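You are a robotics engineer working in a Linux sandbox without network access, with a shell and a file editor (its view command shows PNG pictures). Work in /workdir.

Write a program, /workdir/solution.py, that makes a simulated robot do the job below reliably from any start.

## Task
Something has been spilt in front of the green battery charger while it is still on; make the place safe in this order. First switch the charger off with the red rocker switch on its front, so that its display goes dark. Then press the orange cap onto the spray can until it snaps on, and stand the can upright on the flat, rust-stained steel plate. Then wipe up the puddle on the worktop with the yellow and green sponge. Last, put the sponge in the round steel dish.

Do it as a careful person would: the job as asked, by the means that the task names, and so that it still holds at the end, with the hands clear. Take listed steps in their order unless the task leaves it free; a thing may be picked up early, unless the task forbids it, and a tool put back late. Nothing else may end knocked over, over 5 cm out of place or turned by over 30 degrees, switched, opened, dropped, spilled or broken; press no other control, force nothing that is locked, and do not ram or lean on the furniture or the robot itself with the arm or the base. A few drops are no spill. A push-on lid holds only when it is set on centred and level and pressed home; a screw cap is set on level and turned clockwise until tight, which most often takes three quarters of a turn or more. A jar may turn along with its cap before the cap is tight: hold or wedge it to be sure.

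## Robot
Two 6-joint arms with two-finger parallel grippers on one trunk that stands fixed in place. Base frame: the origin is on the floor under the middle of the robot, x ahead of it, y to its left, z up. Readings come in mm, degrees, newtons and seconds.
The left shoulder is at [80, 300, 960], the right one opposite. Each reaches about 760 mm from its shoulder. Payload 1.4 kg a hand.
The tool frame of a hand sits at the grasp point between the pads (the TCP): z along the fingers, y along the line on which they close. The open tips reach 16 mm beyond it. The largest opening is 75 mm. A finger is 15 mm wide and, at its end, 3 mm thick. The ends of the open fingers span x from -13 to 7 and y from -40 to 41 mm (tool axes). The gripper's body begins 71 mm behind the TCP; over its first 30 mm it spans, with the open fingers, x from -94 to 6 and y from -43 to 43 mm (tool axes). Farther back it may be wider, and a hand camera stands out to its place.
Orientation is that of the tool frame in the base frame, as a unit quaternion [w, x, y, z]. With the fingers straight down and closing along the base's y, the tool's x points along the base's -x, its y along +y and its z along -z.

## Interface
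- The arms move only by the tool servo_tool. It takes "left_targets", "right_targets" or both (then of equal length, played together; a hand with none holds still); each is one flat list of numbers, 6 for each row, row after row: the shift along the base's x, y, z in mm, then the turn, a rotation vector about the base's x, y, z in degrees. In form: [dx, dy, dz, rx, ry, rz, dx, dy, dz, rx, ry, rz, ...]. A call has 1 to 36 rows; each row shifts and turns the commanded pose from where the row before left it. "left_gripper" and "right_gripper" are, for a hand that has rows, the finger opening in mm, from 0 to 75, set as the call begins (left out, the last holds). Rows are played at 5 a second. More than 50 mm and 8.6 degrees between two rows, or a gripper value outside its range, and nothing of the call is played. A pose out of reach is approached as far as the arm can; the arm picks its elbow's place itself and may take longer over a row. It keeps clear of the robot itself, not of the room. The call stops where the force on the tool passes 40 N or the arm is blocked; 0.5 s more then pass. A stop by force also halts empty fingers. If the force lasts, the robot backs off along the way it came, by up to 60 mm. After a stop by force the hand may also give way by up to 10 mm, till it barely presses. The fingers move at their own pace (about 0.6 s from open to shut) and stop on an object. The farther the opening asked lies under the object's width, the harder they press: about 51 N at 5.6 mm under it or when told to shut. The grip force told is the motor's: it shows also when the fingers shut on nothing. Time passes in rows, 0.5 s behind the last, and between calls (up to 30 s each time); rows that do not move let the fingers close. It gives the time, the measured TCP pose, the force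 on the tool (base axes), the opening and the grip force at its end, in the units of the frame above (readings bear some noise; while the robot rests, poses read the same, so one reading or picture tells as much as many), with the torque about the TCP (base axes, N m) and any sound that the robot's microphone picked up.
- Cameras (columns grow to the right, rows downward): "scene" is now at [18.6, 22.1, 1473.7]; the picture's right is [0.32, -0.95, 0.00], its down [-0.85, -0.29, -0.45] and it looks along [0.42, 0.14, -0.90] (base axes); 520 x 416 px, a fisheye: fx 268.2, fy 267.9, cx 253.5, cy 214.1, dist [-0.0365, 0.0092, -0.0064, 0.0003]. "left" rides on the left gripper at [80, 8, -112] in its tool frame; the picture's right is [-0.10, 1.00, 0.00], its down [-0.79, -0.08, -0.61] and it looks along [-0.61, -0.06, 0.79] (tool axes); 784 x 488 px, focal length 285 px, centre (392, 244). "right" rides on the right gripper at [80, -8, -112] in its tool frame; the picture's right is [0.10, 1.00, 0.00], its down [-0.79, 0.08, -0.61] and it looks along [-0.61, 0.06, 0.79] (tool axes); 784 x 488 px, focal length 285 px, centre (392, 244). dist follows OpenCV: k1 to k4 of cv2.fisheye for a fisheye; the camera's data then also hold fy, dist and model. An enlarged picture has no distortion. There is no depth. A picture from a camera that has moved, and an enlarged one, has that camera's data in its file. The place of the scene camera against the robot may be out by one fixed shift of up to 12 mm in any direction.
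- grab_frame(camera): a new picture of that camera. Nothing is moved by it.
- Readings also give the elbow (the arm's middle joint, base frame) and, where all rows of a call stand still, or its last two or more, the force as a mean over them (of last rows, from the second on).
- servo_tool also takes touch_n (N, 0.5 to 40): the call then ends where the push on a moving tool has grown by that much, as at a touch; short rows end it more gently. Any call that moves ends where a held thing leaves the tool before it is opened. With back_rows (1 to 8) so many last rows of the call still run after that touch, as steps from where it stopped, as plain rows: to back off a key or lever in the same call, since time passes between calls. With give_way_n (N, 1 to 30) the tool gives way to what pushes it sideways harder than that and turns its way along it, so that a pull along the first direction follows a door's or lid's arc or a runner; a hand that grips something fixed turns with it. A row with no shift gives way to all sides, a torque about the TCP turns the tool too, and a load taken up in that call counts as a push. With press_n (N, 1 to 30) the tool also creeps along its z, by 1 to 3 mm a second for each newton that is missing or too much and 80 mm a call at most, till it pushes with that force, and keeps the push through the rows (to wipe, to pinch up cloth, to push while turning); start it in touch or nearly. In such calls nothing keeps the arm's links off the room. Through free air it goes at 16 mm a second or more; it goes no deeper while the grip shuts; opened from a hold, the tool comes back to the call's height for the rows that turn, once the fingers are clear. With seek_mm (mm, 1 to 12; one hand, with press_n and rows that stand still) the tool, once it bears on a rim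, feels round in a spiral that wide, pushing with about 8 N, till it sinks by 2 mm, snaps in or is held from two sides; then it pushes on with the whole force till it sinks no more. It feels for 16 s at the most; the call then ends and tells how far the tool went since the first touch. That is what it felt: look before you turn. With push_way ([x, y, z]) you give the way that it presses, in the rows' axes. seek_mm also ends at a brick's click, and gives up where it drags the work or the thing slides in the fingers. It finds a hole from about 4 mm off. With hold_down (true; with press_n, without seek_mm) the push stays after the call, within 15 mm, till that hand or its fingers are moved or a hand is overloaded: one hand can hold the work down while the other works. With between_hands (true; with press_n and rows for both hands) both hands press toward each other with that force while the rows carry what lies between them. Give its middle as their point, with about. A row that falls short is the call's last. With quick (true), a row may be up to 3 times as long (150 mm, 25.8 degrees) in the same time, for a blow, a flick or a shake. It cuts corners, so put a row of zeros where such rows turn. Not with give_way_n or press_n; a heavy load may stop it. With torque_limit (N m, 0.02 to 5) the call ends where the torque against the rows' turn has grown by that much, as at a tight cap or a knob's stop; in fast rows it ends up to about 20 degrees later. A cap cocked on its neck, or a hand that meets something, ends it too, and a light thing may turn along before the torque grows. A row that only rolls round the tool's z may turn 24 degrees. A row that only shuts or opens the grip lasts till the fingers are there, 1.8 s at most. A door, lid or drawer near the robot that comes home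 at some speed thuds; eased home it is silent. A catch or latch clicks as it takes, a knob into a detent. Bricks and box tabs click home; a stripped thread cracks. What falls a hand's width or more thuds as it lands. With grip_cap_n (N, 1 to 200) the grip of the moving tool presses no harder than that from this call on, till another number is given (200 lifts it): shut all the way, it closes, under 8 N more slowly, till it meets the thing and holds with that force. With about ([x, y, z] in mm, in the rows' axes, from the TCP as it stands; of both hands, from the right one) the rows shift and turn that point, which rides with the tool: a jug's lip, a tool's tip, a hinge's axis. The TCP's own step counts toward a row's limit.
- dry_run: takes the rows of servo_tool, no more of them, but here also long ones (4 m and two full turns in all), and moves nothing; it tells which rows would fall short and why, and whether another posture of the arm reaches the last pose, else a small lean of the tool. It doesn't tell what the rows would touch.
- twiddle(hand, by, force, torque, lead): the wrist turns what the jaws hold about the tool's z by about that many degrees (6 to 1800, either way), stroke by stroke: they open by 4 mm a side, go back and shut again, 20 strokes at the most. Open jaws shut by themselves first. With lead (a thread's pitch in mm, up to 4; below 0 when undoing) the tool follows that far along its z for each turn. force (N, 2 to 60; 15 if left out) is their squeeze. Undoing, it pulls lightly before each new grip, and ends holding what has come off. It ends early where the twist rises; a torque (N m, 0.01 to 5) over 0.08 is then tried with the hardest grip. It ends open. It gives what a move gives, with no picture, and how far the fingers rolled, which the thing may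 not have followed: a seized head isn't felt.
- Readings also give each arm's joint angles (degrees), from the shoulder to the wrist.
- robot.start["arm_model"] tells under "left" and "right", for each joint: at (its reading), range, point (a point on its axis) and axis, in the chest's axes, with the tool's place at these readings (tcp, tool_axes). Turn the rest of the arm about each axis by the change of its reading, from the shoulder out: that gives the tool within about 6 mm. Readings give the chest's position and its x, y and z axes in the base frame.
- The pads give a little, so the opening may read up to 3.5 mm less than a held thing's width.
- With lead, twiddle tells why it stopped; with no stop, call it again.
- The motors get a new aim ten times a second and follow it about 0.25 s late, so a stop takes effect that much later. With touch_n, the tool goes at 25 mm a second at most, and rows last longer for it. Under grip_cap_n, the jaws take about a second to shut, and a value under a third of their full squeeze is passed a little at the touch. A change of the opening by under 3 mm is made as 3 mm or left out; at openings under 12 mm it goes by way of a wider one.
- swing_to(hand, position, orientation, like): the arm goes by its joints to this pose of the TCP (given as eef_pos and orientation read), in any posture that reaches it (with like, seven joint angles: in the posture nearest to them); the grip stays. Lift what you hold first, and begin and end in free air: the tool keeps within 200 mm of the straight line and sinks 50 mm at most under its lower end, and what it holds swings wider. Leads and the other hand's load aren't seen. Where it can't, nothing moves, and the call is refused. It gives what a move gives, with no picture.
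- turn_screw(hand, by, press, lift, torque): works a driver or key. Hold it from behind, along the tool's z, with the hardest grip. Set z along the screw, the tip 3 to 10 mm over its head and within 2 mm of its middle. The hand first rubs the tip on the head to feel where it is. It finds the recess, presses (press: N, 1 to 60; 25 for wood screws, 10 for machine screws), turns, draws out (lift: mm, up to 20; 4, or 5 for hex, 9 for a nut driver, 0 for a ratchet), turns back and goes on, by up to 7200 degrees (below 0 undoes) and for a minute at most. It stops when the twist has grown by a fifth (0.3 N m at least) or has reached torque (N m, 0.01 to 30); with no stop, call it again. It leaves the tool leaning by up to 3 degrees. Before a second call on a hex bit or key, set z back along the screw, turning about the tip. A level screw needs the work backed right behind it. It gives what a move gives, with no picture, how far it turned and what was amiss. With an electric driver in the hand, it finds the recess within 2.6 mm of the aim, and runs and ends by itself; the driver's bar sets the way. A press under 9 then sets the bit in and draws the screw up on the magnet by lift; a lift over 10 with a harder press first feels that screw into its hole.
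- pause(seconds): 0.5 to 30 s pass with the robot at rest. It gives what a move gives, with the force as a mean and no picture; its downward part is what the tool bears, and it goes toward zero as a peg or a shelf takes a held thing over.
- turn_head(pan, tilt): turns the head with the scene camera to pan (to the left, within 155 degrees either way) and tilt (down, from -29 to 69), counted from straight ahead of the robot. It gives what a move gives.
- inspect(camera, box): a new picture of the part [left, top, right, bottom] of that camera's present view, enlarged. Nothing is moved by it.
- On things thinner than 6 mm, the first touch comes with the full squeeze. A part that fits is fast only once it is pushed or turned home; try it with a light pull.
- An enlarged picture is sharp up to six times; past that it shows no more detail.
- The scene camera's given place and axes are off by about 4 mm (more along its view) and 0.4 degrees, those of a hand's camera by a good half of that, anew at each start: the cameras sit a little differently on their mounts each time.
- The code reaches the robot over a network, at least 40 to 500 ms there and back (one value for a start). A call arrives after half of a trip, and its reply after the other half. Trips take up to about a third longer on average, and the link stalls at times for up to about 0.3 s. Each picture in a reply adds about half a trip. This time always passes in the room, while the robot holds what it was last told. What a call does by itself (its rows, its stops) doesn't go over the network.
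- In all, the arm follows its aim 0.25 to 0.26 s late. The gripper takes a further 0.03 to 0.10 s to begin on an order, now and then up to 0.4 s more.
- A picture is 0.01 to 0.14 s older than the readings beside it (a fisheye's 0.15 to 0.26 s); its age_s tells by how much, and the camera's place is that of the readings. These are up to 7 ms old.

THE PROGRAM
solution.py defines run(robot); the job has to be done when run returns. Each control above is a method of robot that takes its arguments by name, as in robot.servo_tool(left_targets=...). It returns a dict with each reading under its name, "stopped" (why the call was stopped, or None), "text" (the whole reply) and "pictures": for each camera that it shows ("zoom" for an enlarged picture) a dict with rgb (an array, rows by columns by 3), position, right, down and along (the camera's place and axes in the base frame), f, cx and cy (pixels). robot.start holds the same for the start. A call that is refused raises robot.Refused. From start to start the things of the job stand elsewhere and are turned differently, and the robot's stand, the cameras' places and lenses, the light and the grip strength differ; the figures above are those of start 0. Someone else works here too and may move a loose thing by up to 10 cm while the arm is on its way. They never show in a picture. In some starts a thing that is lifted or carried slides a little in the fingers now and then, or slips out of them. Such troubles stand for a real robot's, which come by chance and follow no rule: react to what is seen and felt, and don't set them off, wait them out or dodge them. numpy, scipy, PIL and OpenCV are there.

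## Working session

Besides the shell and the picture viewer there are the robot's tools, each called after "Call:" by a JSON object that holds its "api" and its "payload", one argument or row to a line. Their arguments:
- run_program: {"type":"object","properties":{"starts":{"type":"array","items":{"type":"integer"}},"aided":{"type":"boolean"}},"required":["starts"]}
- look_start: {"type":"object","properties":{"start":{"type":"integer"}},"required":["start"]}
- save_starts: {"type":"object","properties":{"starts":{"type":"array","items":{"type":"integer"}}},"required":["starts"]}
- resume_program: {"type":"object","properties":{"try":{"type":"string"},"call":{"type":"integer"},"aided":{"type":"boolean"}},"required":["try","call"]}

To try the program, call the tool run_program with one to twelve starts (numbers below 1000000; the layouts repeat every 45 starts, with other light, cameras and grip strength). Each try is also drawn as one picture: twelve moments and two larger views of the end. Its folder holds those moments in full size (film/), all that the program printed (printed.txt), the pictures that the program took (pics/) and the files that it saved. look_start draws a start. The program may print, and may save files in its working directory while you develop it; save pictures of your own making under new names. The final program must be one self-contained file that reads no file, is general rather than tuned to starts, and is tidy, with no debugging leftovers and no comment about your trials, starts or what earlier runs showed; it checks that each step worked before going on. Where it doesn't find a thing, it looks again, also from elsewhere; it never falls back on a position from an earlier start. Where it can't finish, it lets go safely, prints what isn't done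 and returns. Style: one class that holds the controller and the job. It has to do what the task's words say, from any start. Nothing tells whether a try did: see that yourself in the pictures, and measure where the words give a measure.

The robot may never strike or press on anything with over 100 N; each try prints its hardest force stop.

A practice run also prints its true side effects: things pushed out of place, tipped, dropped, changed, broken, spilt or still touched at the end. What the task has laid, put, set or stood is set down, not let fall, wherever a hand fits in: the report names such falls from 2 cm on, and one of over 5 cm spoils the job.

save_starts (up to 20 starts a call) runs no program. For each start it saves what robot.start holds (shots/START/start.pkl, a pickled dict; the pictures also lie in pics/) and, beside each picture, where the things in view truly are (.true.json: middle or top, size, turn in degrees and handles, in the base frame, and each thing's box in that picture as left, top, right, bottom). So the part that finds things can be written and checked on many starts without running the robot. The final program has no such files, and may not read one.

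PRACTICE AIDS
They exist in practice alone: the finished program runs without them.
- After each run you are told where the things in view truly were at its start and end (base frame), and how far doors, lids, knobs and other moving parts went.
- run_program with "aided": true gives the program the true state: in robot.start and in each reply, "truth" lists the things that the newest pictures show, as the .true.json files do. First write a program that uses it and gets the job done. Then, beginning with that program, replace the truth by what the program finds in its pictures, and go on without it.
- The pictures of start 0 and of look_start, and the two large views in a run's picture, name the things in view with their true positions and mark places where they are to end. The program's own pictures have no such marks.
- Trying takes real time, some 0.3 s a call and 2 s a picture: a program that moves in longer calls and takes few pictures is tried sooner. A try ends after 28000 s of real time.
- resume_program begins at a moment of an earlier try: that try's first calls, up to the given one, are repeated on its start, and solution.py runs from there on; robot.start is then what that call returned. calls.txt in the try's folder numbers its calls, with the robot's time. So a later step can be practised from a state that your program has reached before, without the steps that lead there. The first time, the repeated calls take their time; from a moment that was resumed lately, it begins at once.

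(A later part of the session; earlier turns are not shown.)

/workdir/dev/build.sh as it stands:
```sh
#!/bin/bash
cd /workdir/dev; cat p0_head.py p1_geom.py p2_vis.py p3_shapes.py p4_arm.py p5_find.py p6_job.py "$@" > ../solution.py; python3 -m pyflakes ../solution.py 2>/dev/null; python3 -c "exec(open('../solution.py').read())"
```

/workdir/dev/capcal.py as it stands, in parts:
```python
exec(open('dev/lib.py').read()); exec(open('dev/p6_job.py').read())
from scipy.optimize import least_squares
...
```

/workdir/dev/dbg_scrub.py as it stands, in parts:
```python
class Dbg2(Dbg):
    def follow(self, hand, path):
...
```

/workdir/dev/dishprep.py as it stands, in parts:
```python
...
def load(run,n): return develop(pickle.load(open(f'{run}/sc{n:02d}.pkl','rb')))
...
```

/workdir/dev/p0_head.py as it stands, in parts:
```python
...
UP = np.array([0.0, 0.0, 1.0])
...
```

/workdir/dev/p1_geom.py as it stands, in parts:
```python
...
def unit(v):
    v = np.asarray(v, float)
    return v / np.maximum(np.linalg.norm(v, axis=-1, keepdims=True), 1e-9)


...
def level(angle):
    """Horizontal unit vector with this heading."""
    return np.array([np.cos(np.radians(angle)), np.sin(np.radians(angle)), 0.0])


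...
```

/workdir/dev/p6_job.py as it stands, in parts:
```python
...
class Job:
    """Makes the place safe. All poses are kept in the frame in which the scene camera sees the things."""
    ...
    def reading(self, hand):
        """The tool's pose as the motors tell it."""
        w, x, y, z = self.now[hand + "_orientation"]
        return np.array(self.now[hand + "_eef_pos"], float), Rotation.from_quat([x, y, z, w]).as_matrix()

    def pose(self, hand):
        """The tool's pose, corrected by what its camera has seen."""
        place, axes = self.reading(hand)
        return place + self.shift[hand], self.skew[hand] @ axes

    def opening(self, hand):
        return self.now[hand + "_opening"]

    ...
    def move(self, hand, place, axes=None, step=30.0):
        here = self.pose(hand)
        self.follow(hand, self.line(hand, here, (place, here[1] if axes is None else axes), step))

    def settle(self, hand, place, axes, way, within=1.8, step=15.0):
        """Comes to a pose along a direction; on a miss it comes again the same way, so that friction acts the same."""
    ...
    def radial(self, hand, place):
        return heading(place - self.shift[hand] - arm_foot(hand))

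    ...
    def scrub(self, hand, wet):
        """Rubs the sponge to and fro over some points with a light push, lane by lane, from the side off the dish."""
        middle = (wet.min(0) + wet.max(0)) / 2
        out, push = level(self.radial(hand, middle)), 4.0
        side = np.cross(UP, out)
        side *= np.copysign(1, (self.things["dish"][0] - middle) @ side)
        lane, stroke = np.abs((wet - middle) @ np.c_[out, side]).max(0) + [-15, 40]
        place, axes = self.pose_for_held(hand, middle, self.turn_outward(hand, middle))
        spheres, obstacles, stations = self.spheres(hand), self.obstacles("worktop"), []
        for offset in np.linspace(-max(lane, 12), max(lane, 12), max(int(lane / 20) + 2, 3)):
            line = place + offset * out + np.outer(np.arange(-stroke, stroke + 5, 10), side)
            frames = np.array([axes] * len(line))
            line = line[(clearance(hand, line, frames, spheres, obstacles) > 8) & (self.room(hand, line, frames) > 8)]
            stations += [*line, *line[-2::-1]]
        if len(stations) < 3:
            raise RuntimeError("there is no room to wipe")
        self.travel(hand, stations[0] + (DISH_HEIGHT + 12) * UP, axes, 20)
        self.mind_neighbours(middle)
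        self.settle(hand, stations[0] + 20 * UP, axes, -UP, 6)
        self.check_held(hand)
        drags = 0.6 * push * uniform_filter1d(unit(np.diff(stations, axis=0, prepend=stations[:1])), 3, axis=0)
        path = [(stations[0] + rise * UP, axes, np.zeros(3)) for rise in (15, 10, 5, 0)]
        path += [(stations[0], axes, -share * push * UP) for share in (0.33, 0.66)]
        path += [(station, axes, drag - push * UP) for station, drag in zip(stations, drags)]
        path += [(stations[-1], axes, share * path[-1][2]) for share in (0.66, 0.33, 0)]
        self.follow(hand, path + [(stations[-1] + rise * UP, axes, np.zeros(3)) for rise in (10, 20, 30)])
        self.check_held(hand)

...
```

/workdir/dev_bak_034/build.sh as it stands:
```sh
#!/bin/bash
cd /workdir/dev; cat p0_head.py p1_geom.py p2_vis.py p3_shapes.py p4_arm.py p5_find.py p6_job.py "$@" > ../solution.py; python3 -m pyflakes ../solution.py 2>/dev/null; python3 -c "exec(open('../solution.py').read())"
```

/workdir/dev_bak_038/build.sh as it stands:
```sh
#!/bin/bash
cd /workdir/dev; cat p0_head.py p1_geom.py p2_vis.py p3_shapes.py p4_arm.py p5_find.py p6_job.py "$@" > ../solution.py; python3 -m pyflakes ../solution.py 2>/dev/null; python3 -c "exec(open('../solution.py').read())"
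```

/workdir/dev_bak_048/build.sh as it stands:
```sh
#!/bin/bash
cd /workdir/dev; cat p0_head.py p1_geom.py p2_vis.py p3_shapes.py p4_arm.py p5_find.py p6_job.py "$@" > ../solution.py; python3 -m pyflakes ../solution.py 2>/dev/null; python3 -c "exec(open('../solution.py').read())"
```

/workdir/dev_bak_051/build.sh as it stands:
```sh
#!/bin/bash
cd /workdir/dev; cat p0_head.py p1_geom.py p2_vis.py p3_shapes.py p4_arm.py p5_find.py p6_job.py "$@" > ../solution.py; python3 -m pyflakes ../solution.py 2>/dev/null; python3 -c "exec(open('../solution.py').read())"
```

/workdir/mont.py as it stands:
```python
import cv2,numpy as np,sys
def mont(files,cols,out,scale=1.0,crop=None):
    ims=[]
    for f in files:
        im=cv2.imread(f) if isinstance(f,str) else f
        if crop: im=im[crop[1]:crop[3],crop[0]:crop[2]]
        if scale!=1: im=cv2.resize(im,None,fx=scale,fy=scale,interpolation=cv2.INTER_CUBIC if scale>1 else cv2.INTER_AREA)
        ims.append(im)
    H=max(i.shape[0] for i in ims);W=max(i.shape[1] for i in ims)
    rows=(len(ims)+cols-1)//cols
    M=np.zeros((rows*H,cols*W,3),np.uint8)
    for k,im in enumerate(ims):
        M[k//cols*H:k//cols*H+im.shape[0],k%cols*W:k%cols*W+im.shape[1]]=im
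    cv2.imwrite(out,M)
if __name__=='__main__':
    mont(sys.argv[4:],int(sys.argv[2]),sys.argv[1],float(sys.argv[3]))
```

Call:
{"api": "resume_program", "payload": {
  "try": "055_start207",
  "call": 208
}}

```text
start 207: the program ran to its end; ended at 273 s after 3 calls; force stops 0; side effects: sponge is still touched; picture: runs/057_start207/film.png
truly, at the start (base frame, mm): charger switch middle [719.0, 180.0, 979.0], turned to 12.0 degrees (shut -12.0, open 12.0); brake cleaner can middle [652.0, 247.0, 991.0], turned -121.0 degrees; steel plate middle [620.0, 365.0, 916.0], turned 0.0 degrees; sponge middle [695.0, -236.0, 926.0]; steel parts dish middle [675.0, -390.0, 931.0], turned -100.0 degrees; lid middle [600.0, 140.0, 933.0], turned -90.0 degrees; eighth drawer middle [710.0, -505.0, 757.0], slid to 0.0 (shut 0.0, open 420.0); battery charger middle [800.0, 240.0, 997.0], turned -90.0 degrees; seventh drawer middle [710.0, 49.0, 757.0], slid to 0.0 (shut 0.0, open 420.0); socket case lid middle [671.0, 634.0, 920.0], turned to -0.0 degrees (shut 180.0, open 0.0); red charger lead middle [817.0, 187.0, 921.0]; black charger lead middle [830.0, 236.0, 915.0]; sixth drawer middle [710.0, 580.0, 757.0], slid to 0.0 (shut 0.0, open 420.0)
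truly, at the end (base frame, mm): charger switch middle [719.0, 180.0, 977.0], turned to -12.0 degrees (shut -12.0, open 12.0); brake cleaner can middle [626.0, 363.0, 1003.0], turned -110.0 degrees; steel plate middle [620.0, 365.0, 916.0], turned 0.0 degrees; sponge middle [593.0, -28.0, 926.0]; steel parts dish middle [675.0, -390.0, 931.0], turned -100.0 degrees; seventh drawer middle [710.0, 49.0, 757.0], slid to 0.0 (shut 0.0, open 420.0); black charger clamp middle [805.0, 33.0, 919.0], turned 180.0 degrees; red charger clamp middle [836.0, 54.0, 937.0], turned -163.0 degrees; 13 mm wrench middle [866.0, -160.0, 914.0], turned 10.0 degrees; red charger lead middle [817.0, 188.0, 921.0]; battery charger middle [800.0, 240.0, 997.0], turned -90.0 degrees; black charger lead middle [830.0, 236.0, 915.0]; lid middle [626.0, 363.0, 1075.0], turned -77.0 degrees; mower battery middle [1000.0, -40.0, 983.0], turned -90.0 degrees; air hose middle [891.0, -325.0, 916.0]
truly, parts that move: charger switch turns from -12 (shut) to 12 (open) degrees: 12 at the start, -12 to 12 on the way, -12 at the end; eighth drawer slides from 0 (shut) to 420 (open) mm: 0 at the start, 0 to 0 on the way, 0 at the end; seventh drawer slides from 0 (shut) to 420 (open) mm: 0 at the start, 0 to 0 on the way, 0 at the end; socket case lid turns from 180 (shut) to 0 (open) degrees: -0 at the start, -0 to -0 on the way, -0 at the end; sixth drawer slides from 0 (shut) to 420 (open) mm: 0 at the start, 0 to 0 on the way, 0 at the end; air switch turns from -12 (shut) to 12 (open) degrees: -12 at the start, -12 to -12 on the way, -12 at the end; boost switch turns from -12 (shut) to 12 (open) degrees: -12 at the start, -12 to -12 on the way, -12 at the end
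time: 273.0
left_eef_pos: [243.0, 517.1, 1128.2]
left_orientation: [0.448, -0.391, 0.785, 0.173]
left_wrist_force: [0.3, 0.4, -0.2]
left_wrist_torque: [0.0, 0.02, 0.02]
left_opening: 74.9
left_grip_force: 0.0
left_joint angles: [-52.8, -32.1, 0.0, 109.7, 45.2, 85.5, 2.5]
left_elbow: [-12.8, 203.9, 1184.1]
right_eef_pos: [582.8, -27.2, 924.8]
right_orientation: [0.439, -0.163, 0.879, 0.09]
right_wrist_force: [-5.8, -5.7, 3.8]
right_wrist_torque: [-0.01, -0.05, 0.13]
right_opening: 33.0
right_grip_force: 12.2
right_joint angles: [28.7, 37.4, 0.0, 81.4, 8.2, 95.3, 5.0]
right_elbow: [218.0, -213.0, 1170.1]
right joints allow a turn about the tool's z of: [110.0, -120.0]
chest position: [-0.1, 0.0, 959.9]
chest axes: [[1.0, 0.0, 0.0001], [0.0, 1.0, 0.0], [-0.0001, 0.0, 1.0]]
head pan, tilt: [0.0, 45.0]
axes [[-56.1 -20.8 -80.1]
 [-36.6  93.1   1.5]
 [ 74.2  30.1 -59.8]]
camera [457.7 -85.  927.6]
```

Call:
{"api": "resume_program", "payload": {
  "try": "055_start207",
  "call": 209
}}

```text
start 207: the program ran to its end; ended at 281 s after 3 calls; force stops 1, the hardest at 40 N; side effects: sponge is still touched; picture: runs/058_start207/film.png
truly, at the start (base frame, mm): charger switch middle [719.0, 180.0, 979.0], turned to 12.0 degrees (shut -12.0, open 12.0); brake cleaner can middle [652.0, 247.0, 991.0], turned -121.0 degrees; steel plate middle [620.0, 365.0, 916.0], turned 0.0 degrees; sponge middle [695.0, -236.0, 926.0]; steel parts dish middle [675.0, -390.0, 931.0], turned -100.0 degrees; lid middle [600.0, 140.0, 933.0], turned -90.0 degrees; eighth drawer middle [710.0, -505.0, 757.0], slid to 0.0 (shut 0.0, open 420.0); battery charger middle [800.0, 240.0, 997.0], turned -90.0 degrees; seventh drawer middle [710.0, 49.0, 757.0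], slid to 0.0 (shut 0.0, open 420.0); socket case lid middle [671.0, 634.0, 920.0], turned to -0.0 degrees (shut 180.0, open 0.0); red charger lead middle [817.0, 187.0, 921.0]; black charger lead middle [830.0, 236.0, 915.0]; sixth drawer middle [710.0, 580.0, 757.0], slid to 0.0 (shut 0.0, open 420.0)
truly, at the end (base frame, mm): charger switch middle [719.0, 180.0, 977.0], turned to -12.0 degrees (shut -12.0, open 12.0); brake cleaner can middle [626.0, 363.0, 1003.0], turned -110.0 degrees; steel plate middle [620.0, 365.0, 916.0], turned 0.0 degrees; sponge middle [613.0, -18.0, 928.0]; steel parts dish middle [675.0, -390.0, 931.0], turned -100.0 degrees; black charger clamp middle [805.0, 33.0, 919.0], turned 180.0 degrees; seventh drawer middle [710.0, 49.0, 757.0], slid to 0.0 (shut 0.0, open 420.0); red charger clamp middle [836.0, 54.0, 937.0], turned -163.0 degrees; 13 mm wrench middle [866.0, -160.0, 914.0], turned 10.0 degrees; red charger lead middle [817.0, 188.0, 921.0]; battery charger middle [800.0, 240.0, 997.0], turned -90.0 degrees; black charger lead middle [830.0, 236.0, 915.0]; mower battery middle [1000.0, -40.0, 983.0], turned -90.0 degrees; lid middle [626.0, 363.0, 1075.0], turned -77.0 degrees; air hose middle [891.0, -325.0, 916.0]
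truly, parts that move: charger switch turns from -12 (shut) to 12 (open) degrees: 12 at the start, -12 to 12 on the way, -12 at the end; eighth drawer slides from 0 (shut) to 420 (open) mm: 0 at the start, 0 to 0 on the way, 0 at the end; seventh drawer slides from 0 (shut) to 420 (open) mm: 0 at the start, 0 to 0 on the way, 0 at the end; socket case lid turns from 180 (shut) to 0 (open) degrees: -0 at the start, -0 to -0 on the way, -0 at the end; sixth drawer slides from 0 (shut) to 420 (open) mm: 0 at the start, 0 to 0 on the way, 0 at the end
time: 280.3
left_eef_pos: [242.8, 517.3, 1128.2]
left_orientation: [0.448, -0.391, 0.785, 0.173]
left_wrist_force: [0.7, 0.1, -0.2]
left_wrist_torque: [0.0, 0.02, 0.04]
left_opening: 74.9
left_grip_force: 0.0
left_joint angles: [-52.9, -32.1, 0.0, 109.7, 45.2, 85.5, 2.5]
left_elbow: [-12.8, 203.9, 1184.1]
right_eef_pos: [604.4, -19.6, 929.8]
right_orientation: [0.444, -0.156, 0.879, 0.076]
right_wrist_force: [-0.9, -0.2, 1.0]
right_wrist_torque: [0.03, -0.05, -0.01]
right_opening: 32.9
right_grip_force: 11.8
right_joint angles: [28.8, 42.5, 0.0, 71.9, 12.4, 97.2, 5.0]
right_elbow: [234.0, -204.0, 1155.1]
right joints allow a turn about the tool's z of: [110.0, -120.0]
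chest position: [-0.1, 0.0, 959.9]
chest axes: [[1.0, 0.0, 0.0], [0.0, 1.0, 0.0], [0.0, 0.0, 1.0]]
head pan, tilt: [0.0, 45.0]
stops so far: 1, the hardest at 40 N
stopped in row 34 (right hand): the force on the tool passed its limit at 40 N (the readings are from after the stop); the commanded pose is now the measured one
axes [[-55.7 -20.7 -80.4]
 [-34.2  94.   -0.5]
 [ 75.7  27.2 -59.4]]
camera [477.8 -74.1 932. ]
```

```bash
cd /workdir; cp final_054.py solution.py; python3 mont.py peek.png 2 1 runs/057_start207/peek_scene.png runs/058_start207/peek_scene.png runs/057_start207/peek_right.png runs/058_start207/peek_right.png
```

```text
(no output)
```

View /workdir/peek.png

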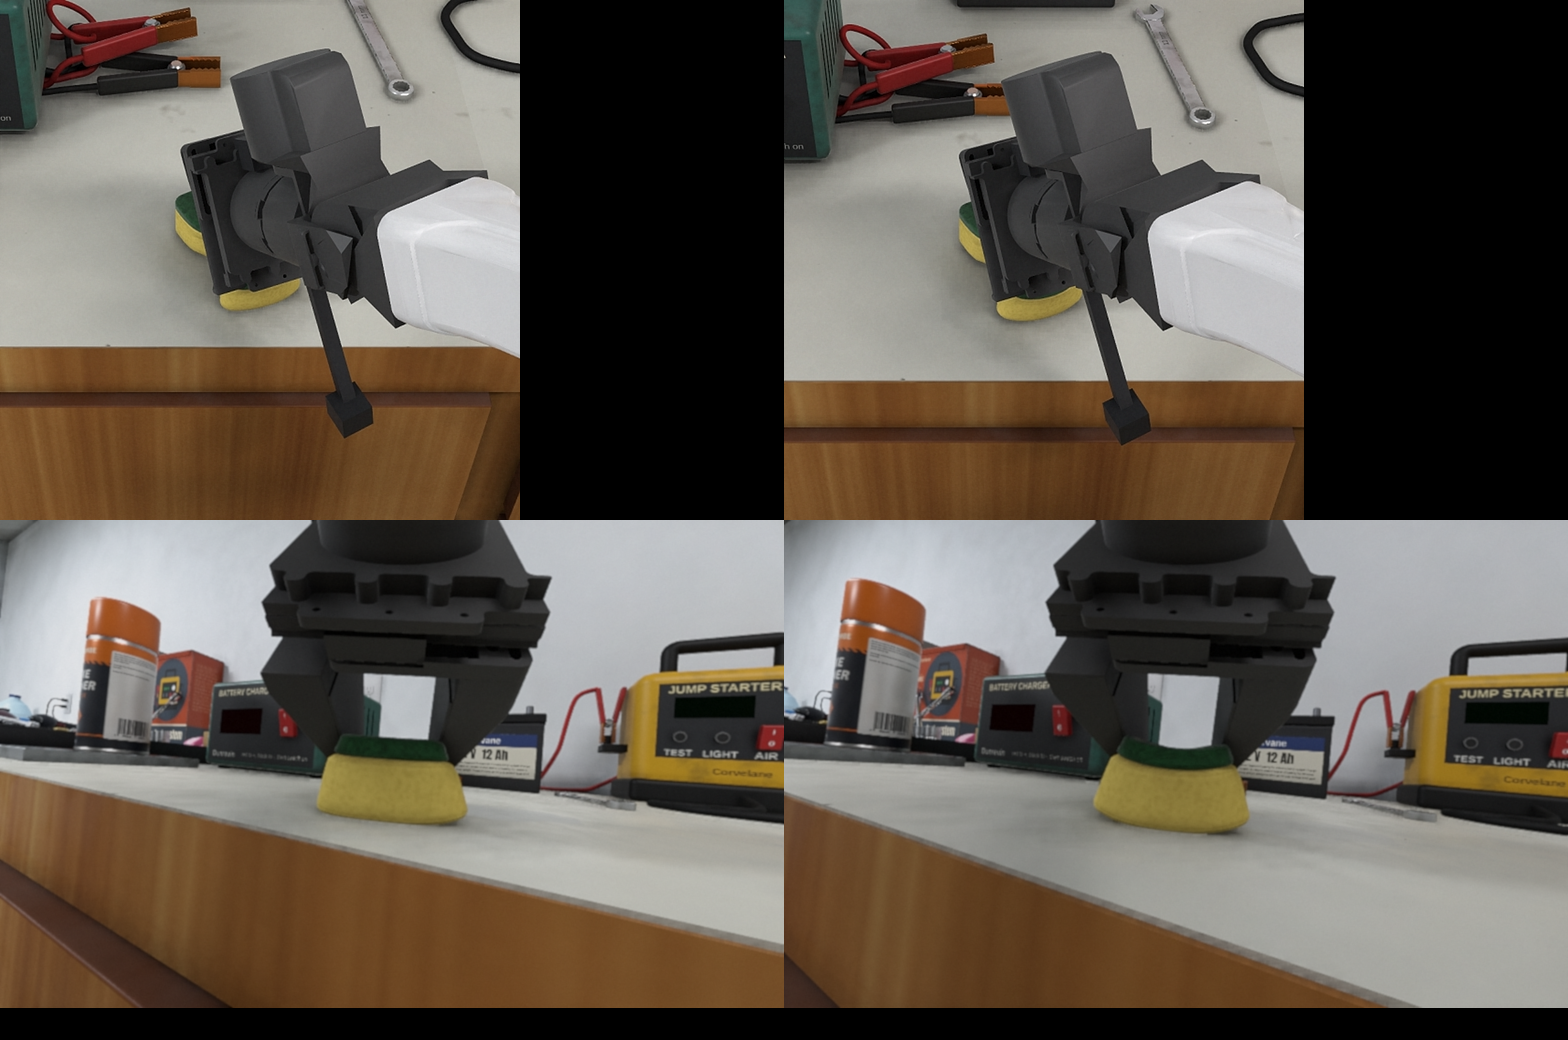

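```bash
cd /workdir; cat > dev/lanes.py <<'E'

def run(robot):
    np.set_printoptions(precision=1, suppress=True, linewidth=200)
    job, hand = Job(robot), 'right'
    p0, axes = job.reading(hand)
    print('start', p0)
    job.load[hand] = 'sponge'
    out = level(job.radial(hand, np.array([626.5, -79.4, 910]))); side = -np.cross(UP, out)
    base = p0 - 20 * UP
    def trial(order, lower, cut):
        stations = []
        for offset in order:
            line = base - lower * UP + offset * out + np.outer(np.arange(0, 155, 10), side)
            stations += [*line, *line[-2::-1]]
        job.settle(hand, stations[0] + (20 + lower) * UP, axes, -UP, 6)
        push = 4.0
        drags = 0.6 * push * uniform_filter1d(unit(np.diff(stations, axis=0, prepend=stations[:1])), 3, axis=0)
        path = [(stations[0] + rise * UP, axes, np.zeros(3)) for rise in (15, 10, 5, 0)]
        path += [(stations[0], axes, -share * push * UP) for share in (0.33, 0.66)]
        path += [(station, axes, drag - push * UP) for station, drag in zip(stations, drags)]
        path += [(stations[-1], axes, share * path[-1][2]) for share in (0.66, 0.33, 0)]
        path += [(stations[-1] + rise * UP, axes, np.zeros(3)) for rise in (10, 20, 30)]
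        cuts = [0, 38, 39, 69, 70, len(path)] if cut else [0, len(path)]
        said = []
        try:
            for a, b in zip(cuts, cuts[1:]):
                job.follow(hand, path[a:b])
                if b < len(path): said.append(f"{np.array(job.now['right_wrist_force'])} z{job.reading(hand)[0][2]:.0f}")
        except RuntimeError as e:
            said.append(str(e)[20:70])
            job.move(hand, job.pose(hand)[0] + 30 * UP, axes, 10)
        print(order, lower, cut, *said, 'op', job.opening(hand))
    for lower in (0, 4):
        for cut in (0, 1):
            for order in ((0, 15, 30), (30, 15, 0)):
                trial(order, lower, cut)
E
dev/build.sh lanes.py
```

```text
(no output)
```

Call:
{"api": "resume_program", "payload": {
  "try": "055_start207",
  "call": 207
}}

```text
start 207: the program ran to its end; ended at 449 s after 48 calls; force stops 2, the hardest at 40 N; side effects: sponge is still touched; picture: runs/059_start207/film.png
truly, at the start (base frame, mm): charger switch middle [719.0, 180.0, 979.0], turned to 12.0 degrees (shut -12.0, open 12.0); brake cleaner can middle [652.0, 247.0, 991.0], turned -121.0 degrees; steel plate middle [620.0, 365.0, 916.0], turned 0.0 degrees; sponge middle [695.0, -236.0, 926.0]; steel parts dish middle [675.0, -390.0, 931.0], turned -100.0 degrees; lid middle [600.0, 140.0, 933.0], turned -90.0 degrees; eighth drawer middle [710.0, -505.0, 757.0], slid to 0.0 (shut 0.0, open 420.0); battery charger middle [800.0, 240.0, 997.0], turned -90.0 degrees; seventh drawer middle [710.0, 49.0, 757.0], slid to 0.0 (shut 0.0, open 420.0); socket case lid middle [671.0, 634.0, 920.0], turned to -0.0 degrees (shut 180.0, open 0.0); red charger lead middle [817.0, 187.0, 921.0]; black charger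 lead middle [830.0, 236.0, 915.0]; sixth drawer middle [710.0, 580.0, 757.0], slid to 0.0 (shut 0.0, open 420.0)
truly, at the end (base frame, mm): charger switch middle [719.0, 180.0, 977.0], turned to -12.0 degrees (shut -12.0, open 12.0); brake cleaner can middle [626.0, 363.0, 1003.0], turned -110.0 degrees; steel plate middle [620.0, 365.0, 916.0], turned 0.0 degrees; sponge middle [593.0, -15.0, 946.0]; steel parts dish middle [675.0, -390.0, 931.0], turned -100.0 degrees; black charger clamp middle [805.0, 33.0, 919.0], turned 180.0 degrees; seventh drawer middle [710.0, 49.0, 757.0], slid to 0.0 (shut 0.0, open 420.0); red charger clamp middle [836.0, 54.0, 937.0], turned -163.0 degrees; 13 mm wrench middle [866.0, -160.0, 914.0], turned 10.0 degrees; red charger lead middle [817.0, 188.0, 921.0]; battery charger middle [800.0, 240.0, 997.0], turned -90.0 degrees; black charger lead middle [830.0, 236.0, 915.0]; lid middle [626.0, 363.0, 1075.0], turned -77.0 degrees; mower battery middle [1000.0, -40.0, 983.0], turned -90.0 degrees; air hose middle [891.0, -325.0, 916.0]
truly, parts that move: charger switch turns from -12 (shut) to 12 (open) degrees: 12 at the start, -12 to 12 on the way, -12 at the end; eighth drawer slides from 0 (shut) to 420 (open) mm: 0 at the start, 0 to 0 on the way, 0 at the end; seventh drawer slides from 0 (shut) to 420 (open) mm: 0 at the start, 0 to 0 on the way, 0 at the end; socket case lid turns from 180 (shut) to 0 (open) degrees: -0 at the start, -0 to -0 on the way, -0 at the end; sixth drawer slides from 0 (shut) to 420 (open) mm: 0 at the start, 0 to 0 on the way, 0 at the end; air switch turns from -12 (shut) to 12 (open) degrees: -12 at the start, -12 to -12 on the way, -12 at the end; boost switch turns from -12 (shut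) to 12 (open) degrees: -12 at the start, -12 to -12 on the way, -12 at the end
start [583.2 -18.7 949.8]
(0, 15, 30) 0 0 opped (stopped in row 4 (right hand): the force on op 32.9
(30, 15, 0) 0 0 op 33.8
(0, 15, 30) 0 1 [-10.   -6.2   3.4] z925 [-2.5  1.8  6.8] z925 [-1.1 -0.8  4.7] z926 [3.9 4.6 7.1] z925 op 33.8
(30, 15, 0) 0 1 [ 0.1 -1.8  2.1] z926 [7.8 5.1 2.7] z925 [9.8 3.4 2.4] z926 [7.9 5.4 2.9] z925 op 33.8
(0, 15, 30) 4 0 opped (stopped in row 4 (right hand): the force on op 33.8
(30, 15, 0) 4 0 op 33.8
(0, 15, 30) 4 1 [-11.3  -6.6   3.5] z925 [-10.2  -3.1   6.4] z925 [-13.2  -8.    3.2] z925 [-7.3 -1.8  7. ] z924 op 33.8
(30, 15, 0) 4 1 [8.4 2.5 3.8] z926 [8.8 6.9 3.2] z925 [7.  2.7 3.3] z925 [8.5 5.8 3.1] z925 op 33.8
```

```bash
cd /workdir; cp final_054.py solution.py; grep -B1 -E "^row" runs/056_start207/log.txt | grep -E "^t" | cut -c1-120 | head -22; grep shift runs/056_start207/log.txt | tail -2
```

```text
t250 wipe/scrub n5 [-5.5 -3. -31.9] > [571. -18.6 935.8] op33 g11
t252 wipe/scrub n5 [5.8 -50.7 -16.] > [583. -49.6 930.1] op33 g11
t253 wipe/scrub n5 [16.7 -45.4 0.8] > [599.8 -95.7 928.9] op33 g12
t255 wipe/scrub n5 [17.4 -45.4 -2.8] > [614.9 -147. 929.2] op33 g11
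t256 wipe/scrub n5 [-16.4 43.4 2.2] > [612.2 -128.4 928.9] op33 g11
t258 wipe/scrub n5 [-17.4 45.1 0.7] > [594.8 -81.4 929.6] op33 g12
t259 wipe/scrub n5 [-16.5 45.8 -2.9] > [573.3 -33.2 930.3] op33 g11
t261 wipe/scrub n5 [27.4 -29.5 1.] > [589.9 -34.6 929.3] op33 g11
t263 wipe/scrub n5 [16.5 -45.5 0.8] > [609.8 -81.2 929.1] op33 g11
t264 wipe/scrub n5 [18.4 -45.2 0.3] > [626.6 -134.1 930.1] op33 g11
t266 wipe/scrub n5 [-10.8 26.1 -0.8] > [628.7 -134.1 929.1] op33 g11
t267 wipe/scrub n5 [-17.6 45.1 0.7] > [612.1 -86.8 929.5] op33 g11
t269 wipe/scrub n5 [-15.8 46.1 0.] > [590. -35.5 931.1] op33 g11
t271 wipe/scrub n5 [20.2 -6.6 -2.1] > [598.6 -20.8 930.3] op33 g12
t272 wipe/scrub n5 [16.7 -51.7 1.] > [620.2 -66.8 929.1] op33 g11
t274 wipe/scrub n5 [18.3 -45.2 1.6] > [638.3 -115.9 929.3] op33 g12
t275 wipe/scrub n5 [-1. -2.7 -5.3] > [644.3 -137.6 929.8] op33 g11
t277 wipe/scrub n5 [-20.8 56.8 3.8] > [630.5 -90.6 929.7] op33 g12
t278 wipe/scrub n5 [-15.7 46.2 1.8] > [610.1 -41.3 930.6] op33 g12
t280 wipe/scrub n5 [-7.1 33.1 6.9] > [596.5 -6.6 932.8] op33 g11
t282 wipe/scrub n5 [16.1 -7.1 62.4] > [600.5 -8.8 959.6] op33 g10
fit67_sponge grasp_sponge/sight d [0.5 -2.6 -0.1] rot [0. 0.2 -0.6] share 0.80 shift [-9.1 2.5 1. ] skew [-0.4 -0.5 0. ]
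fit69_sponge grasp_sponge/sight d [-0.1 -0.2 0.1] rot [-0. 0. -0.] share 0.81 shift [-9.1 2.7 0.9] skew [-0.4 -0.5 0. ]
```

```bash
cd /workdir; python3 - <<'E'
s=open('dev/lanes.py').read()
s=s[:s.index("    for lower in (0, 4):")]+"""    for lower in (0, 2, 4, 6, -2, 1):
        for order in ((34, 17, 0), (0, 17, 34)):
            trial(order, lower, 0)
"""
open('dev/lanes.py','w').write(s)
E
dev/build.sh lanes.py
```

```text
(no output)
```

Call:
{"api": "resume_program", "payload": {
  "try": "055_start207",
  "call": 207
}}

```text
start 207: the program ran to its end; ended at 546 s after 53 calls; force stops 2, the hardest at 40 N; side effects: sponge is still touched; picture: runs/060_start207/film.png
truly, at the start (base frame, mm): charger switch middle [719.0, 180.0, 979.0], turned to 12.0 degrees (shut -12.0, open 12.0); brake cleaner can middle [652.0, 247.0, 991.0], turned -121.0 degrees; steel plate middle [620.0, 365.0, 916.0], turned 0.0 degrees; sponge middle [695.0, -236.0, 926.0]; steel parts dish middle [675.0, -390.0, 931.0], turned -100.0 degrees; lid middle [600.0, 140.0, 933.0], turned -90.0 degrees; eighth drawer middle [710.0, -505.0, 757.0], slid to 0.0 (shut 0.0, open 420.0); battery charger middle [800.0, 240.0, 997.0], turned -90.0 degrees; seventh drawer middle [710.0, 49.0, 757.0], slid to 0.0 (shut 0.0, open 420.0); socket case lid middle [671.0, 634.0, 920.0], turned to -0.0 degrees (shut 180.0, open 0.0); red charger lead middle [817.0, 187.0, 921.0]; black charger lead middle [830.0, 236.0, 915.0]; sixth drawer middle [710.0, 580.0, 757.0], slid to 0.0 (shut 0.0, open 420.0)
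truly, at the end (base frame, mm): charger switch middle [719.0, 180.0, 977.0], turned to -12.0 degrees (shut -12.0, open 12.0); brake cleaner can middle [626.0, 363.0, 1003.0], turned -110.0 degrees; steel plate middle [620.0, 365.0, 916.0], turned 0.0 degrees; sponge middle [625.0, -4.0, 941.0]; steel parts dish middle [675.0, -390.0, 931.0], turned -100.0 degrees; black charger clamp middle [805.0, 33.0, 919.0], turned 180.0 degrees; seventh drawer middle [710.0, 49.0, 757.0], slid to 0.0 (shut 0.0, open 420.0); red charger clamp middle [836.0, 54.0, 937.0], turned -163.0 degrees; red charger lead middle [817.0, 188.0, 921.0]; 13 mm wrench middle [866.0, -160.0, 914.0], turned 10.0 degrees; battery charger middle [800.0, 240.0, 997.0], turned -90.0 degrees; black charger lead middle [830.0, 236.0, 915.0]; mower battery middle [1000.0, -40.0, 983.0], turned -90.0 degrees; lid middle [626.0, 363.0, 1075.0], turned -77.0 degrees; air hose middle [891.0, -325.0, 916.0]
truly, parts that move: charger switch turns from -12 (shut) to 12 (open) degrees: 12 at the start, -12 to 12 on the way, -12 at the end; eighth drawer slides from 0 (shut) to 420 (open) mm: 0 at the start, 0 to 0 on the way, 0 at the end; seventh drawer slides from 0 (shut) to 420 (open) mm: 0 at the start, 0 to 0 on the way, 0 at the end; socket case lid turns from 180 (shut) to 0 (open) degrees: -0 at the start, -0 to -0 on the way, -0 at the end; sixth drawer slides from 0 (shut) to 420 (open) mm: 0 at the start, 0 to 0 on the way, 0 at the end
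start [583.2 -18.7 949.8]
(34, 17, 0) 0 0 op 34.5
(0, 17, 34) 0 0 opped (stopped in row 4 (right hand): the force on op 34.5
(34, 17, 0) 2 0 op 33.8
(0, 17, 34) 2 0 opped (stopped in row 35 (right hand): the force o op 33.8
(34, 17, 0) 4 0 op 33.8
(0, 17, 34) 4 0 op 33.8
(34, 17, 0) 6 0 op 33.8
(0, 17, 34) 6 0 op 33.8
(34, 17, 0) -2 0 op 33.8
(0, 17, 34) -2 0 op 33.7
(34, 17, 0) 1 0 op 33.8
(0, 17, 34) 1 0 op 33.8
```

```bash
cd /workdir; cp final_054.py solution.py
```

```text
(no output)
```

```bash
cd /workdir; cp -r dev dev_bak_060; python3 - <<'E'
p='dev/p6_job.py'; s=open(p).read()
old='''        """Rubs the sponge to and fro over some points with a light push, lane by lane, from the side off the dish."""
'''
new='''        """Rubs the sponge to and fro over some points with a light push, lane by lane, from the side off the dish.

        The farthest lane comes first, since the leaning hand can jam if it pushes the sponge outward.
        """
'''
assert s.count(old)==1; s=s.replace(old,new)
old='np.linspace(-max(lane, 12), max(lane, 12), max(int(lane / 20) + 2, 3))'
new='np.linspace(max(lane, 12), -max(lane, 12), max(int(lane / 20) + 2, 3))'
assert s.count(old)==1; s=s.replace(old,new)
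open(p,'w').write(s)
E
dev/build.sh; diff final_054.py solution.py; awk 'length>120' solution.py | wc -l; cp solution.py final_061.py
```

```text
1366c1366,1369
<         """Rubs the sponge to and fro over some points with a light push, lane by lane, from the side off the dish."""
---
>         """Rubs the sponge to and fro over some points with a light push, lane by lane, from the side off the dish.
> 
>         The farthest lane comes first, since the leaning hand can jam if it pushes the sponge outward.
>         """
1374c1377
<         for offset in np.linspace(-max(lane, 12), max(lane, 12), max(int(lane / 20) + 2, 3)):
---
>         for offset in np.linspace(max(lane, 12), -max(lane, 12), max(int(lane / 20) + 2, 3)):
0
```

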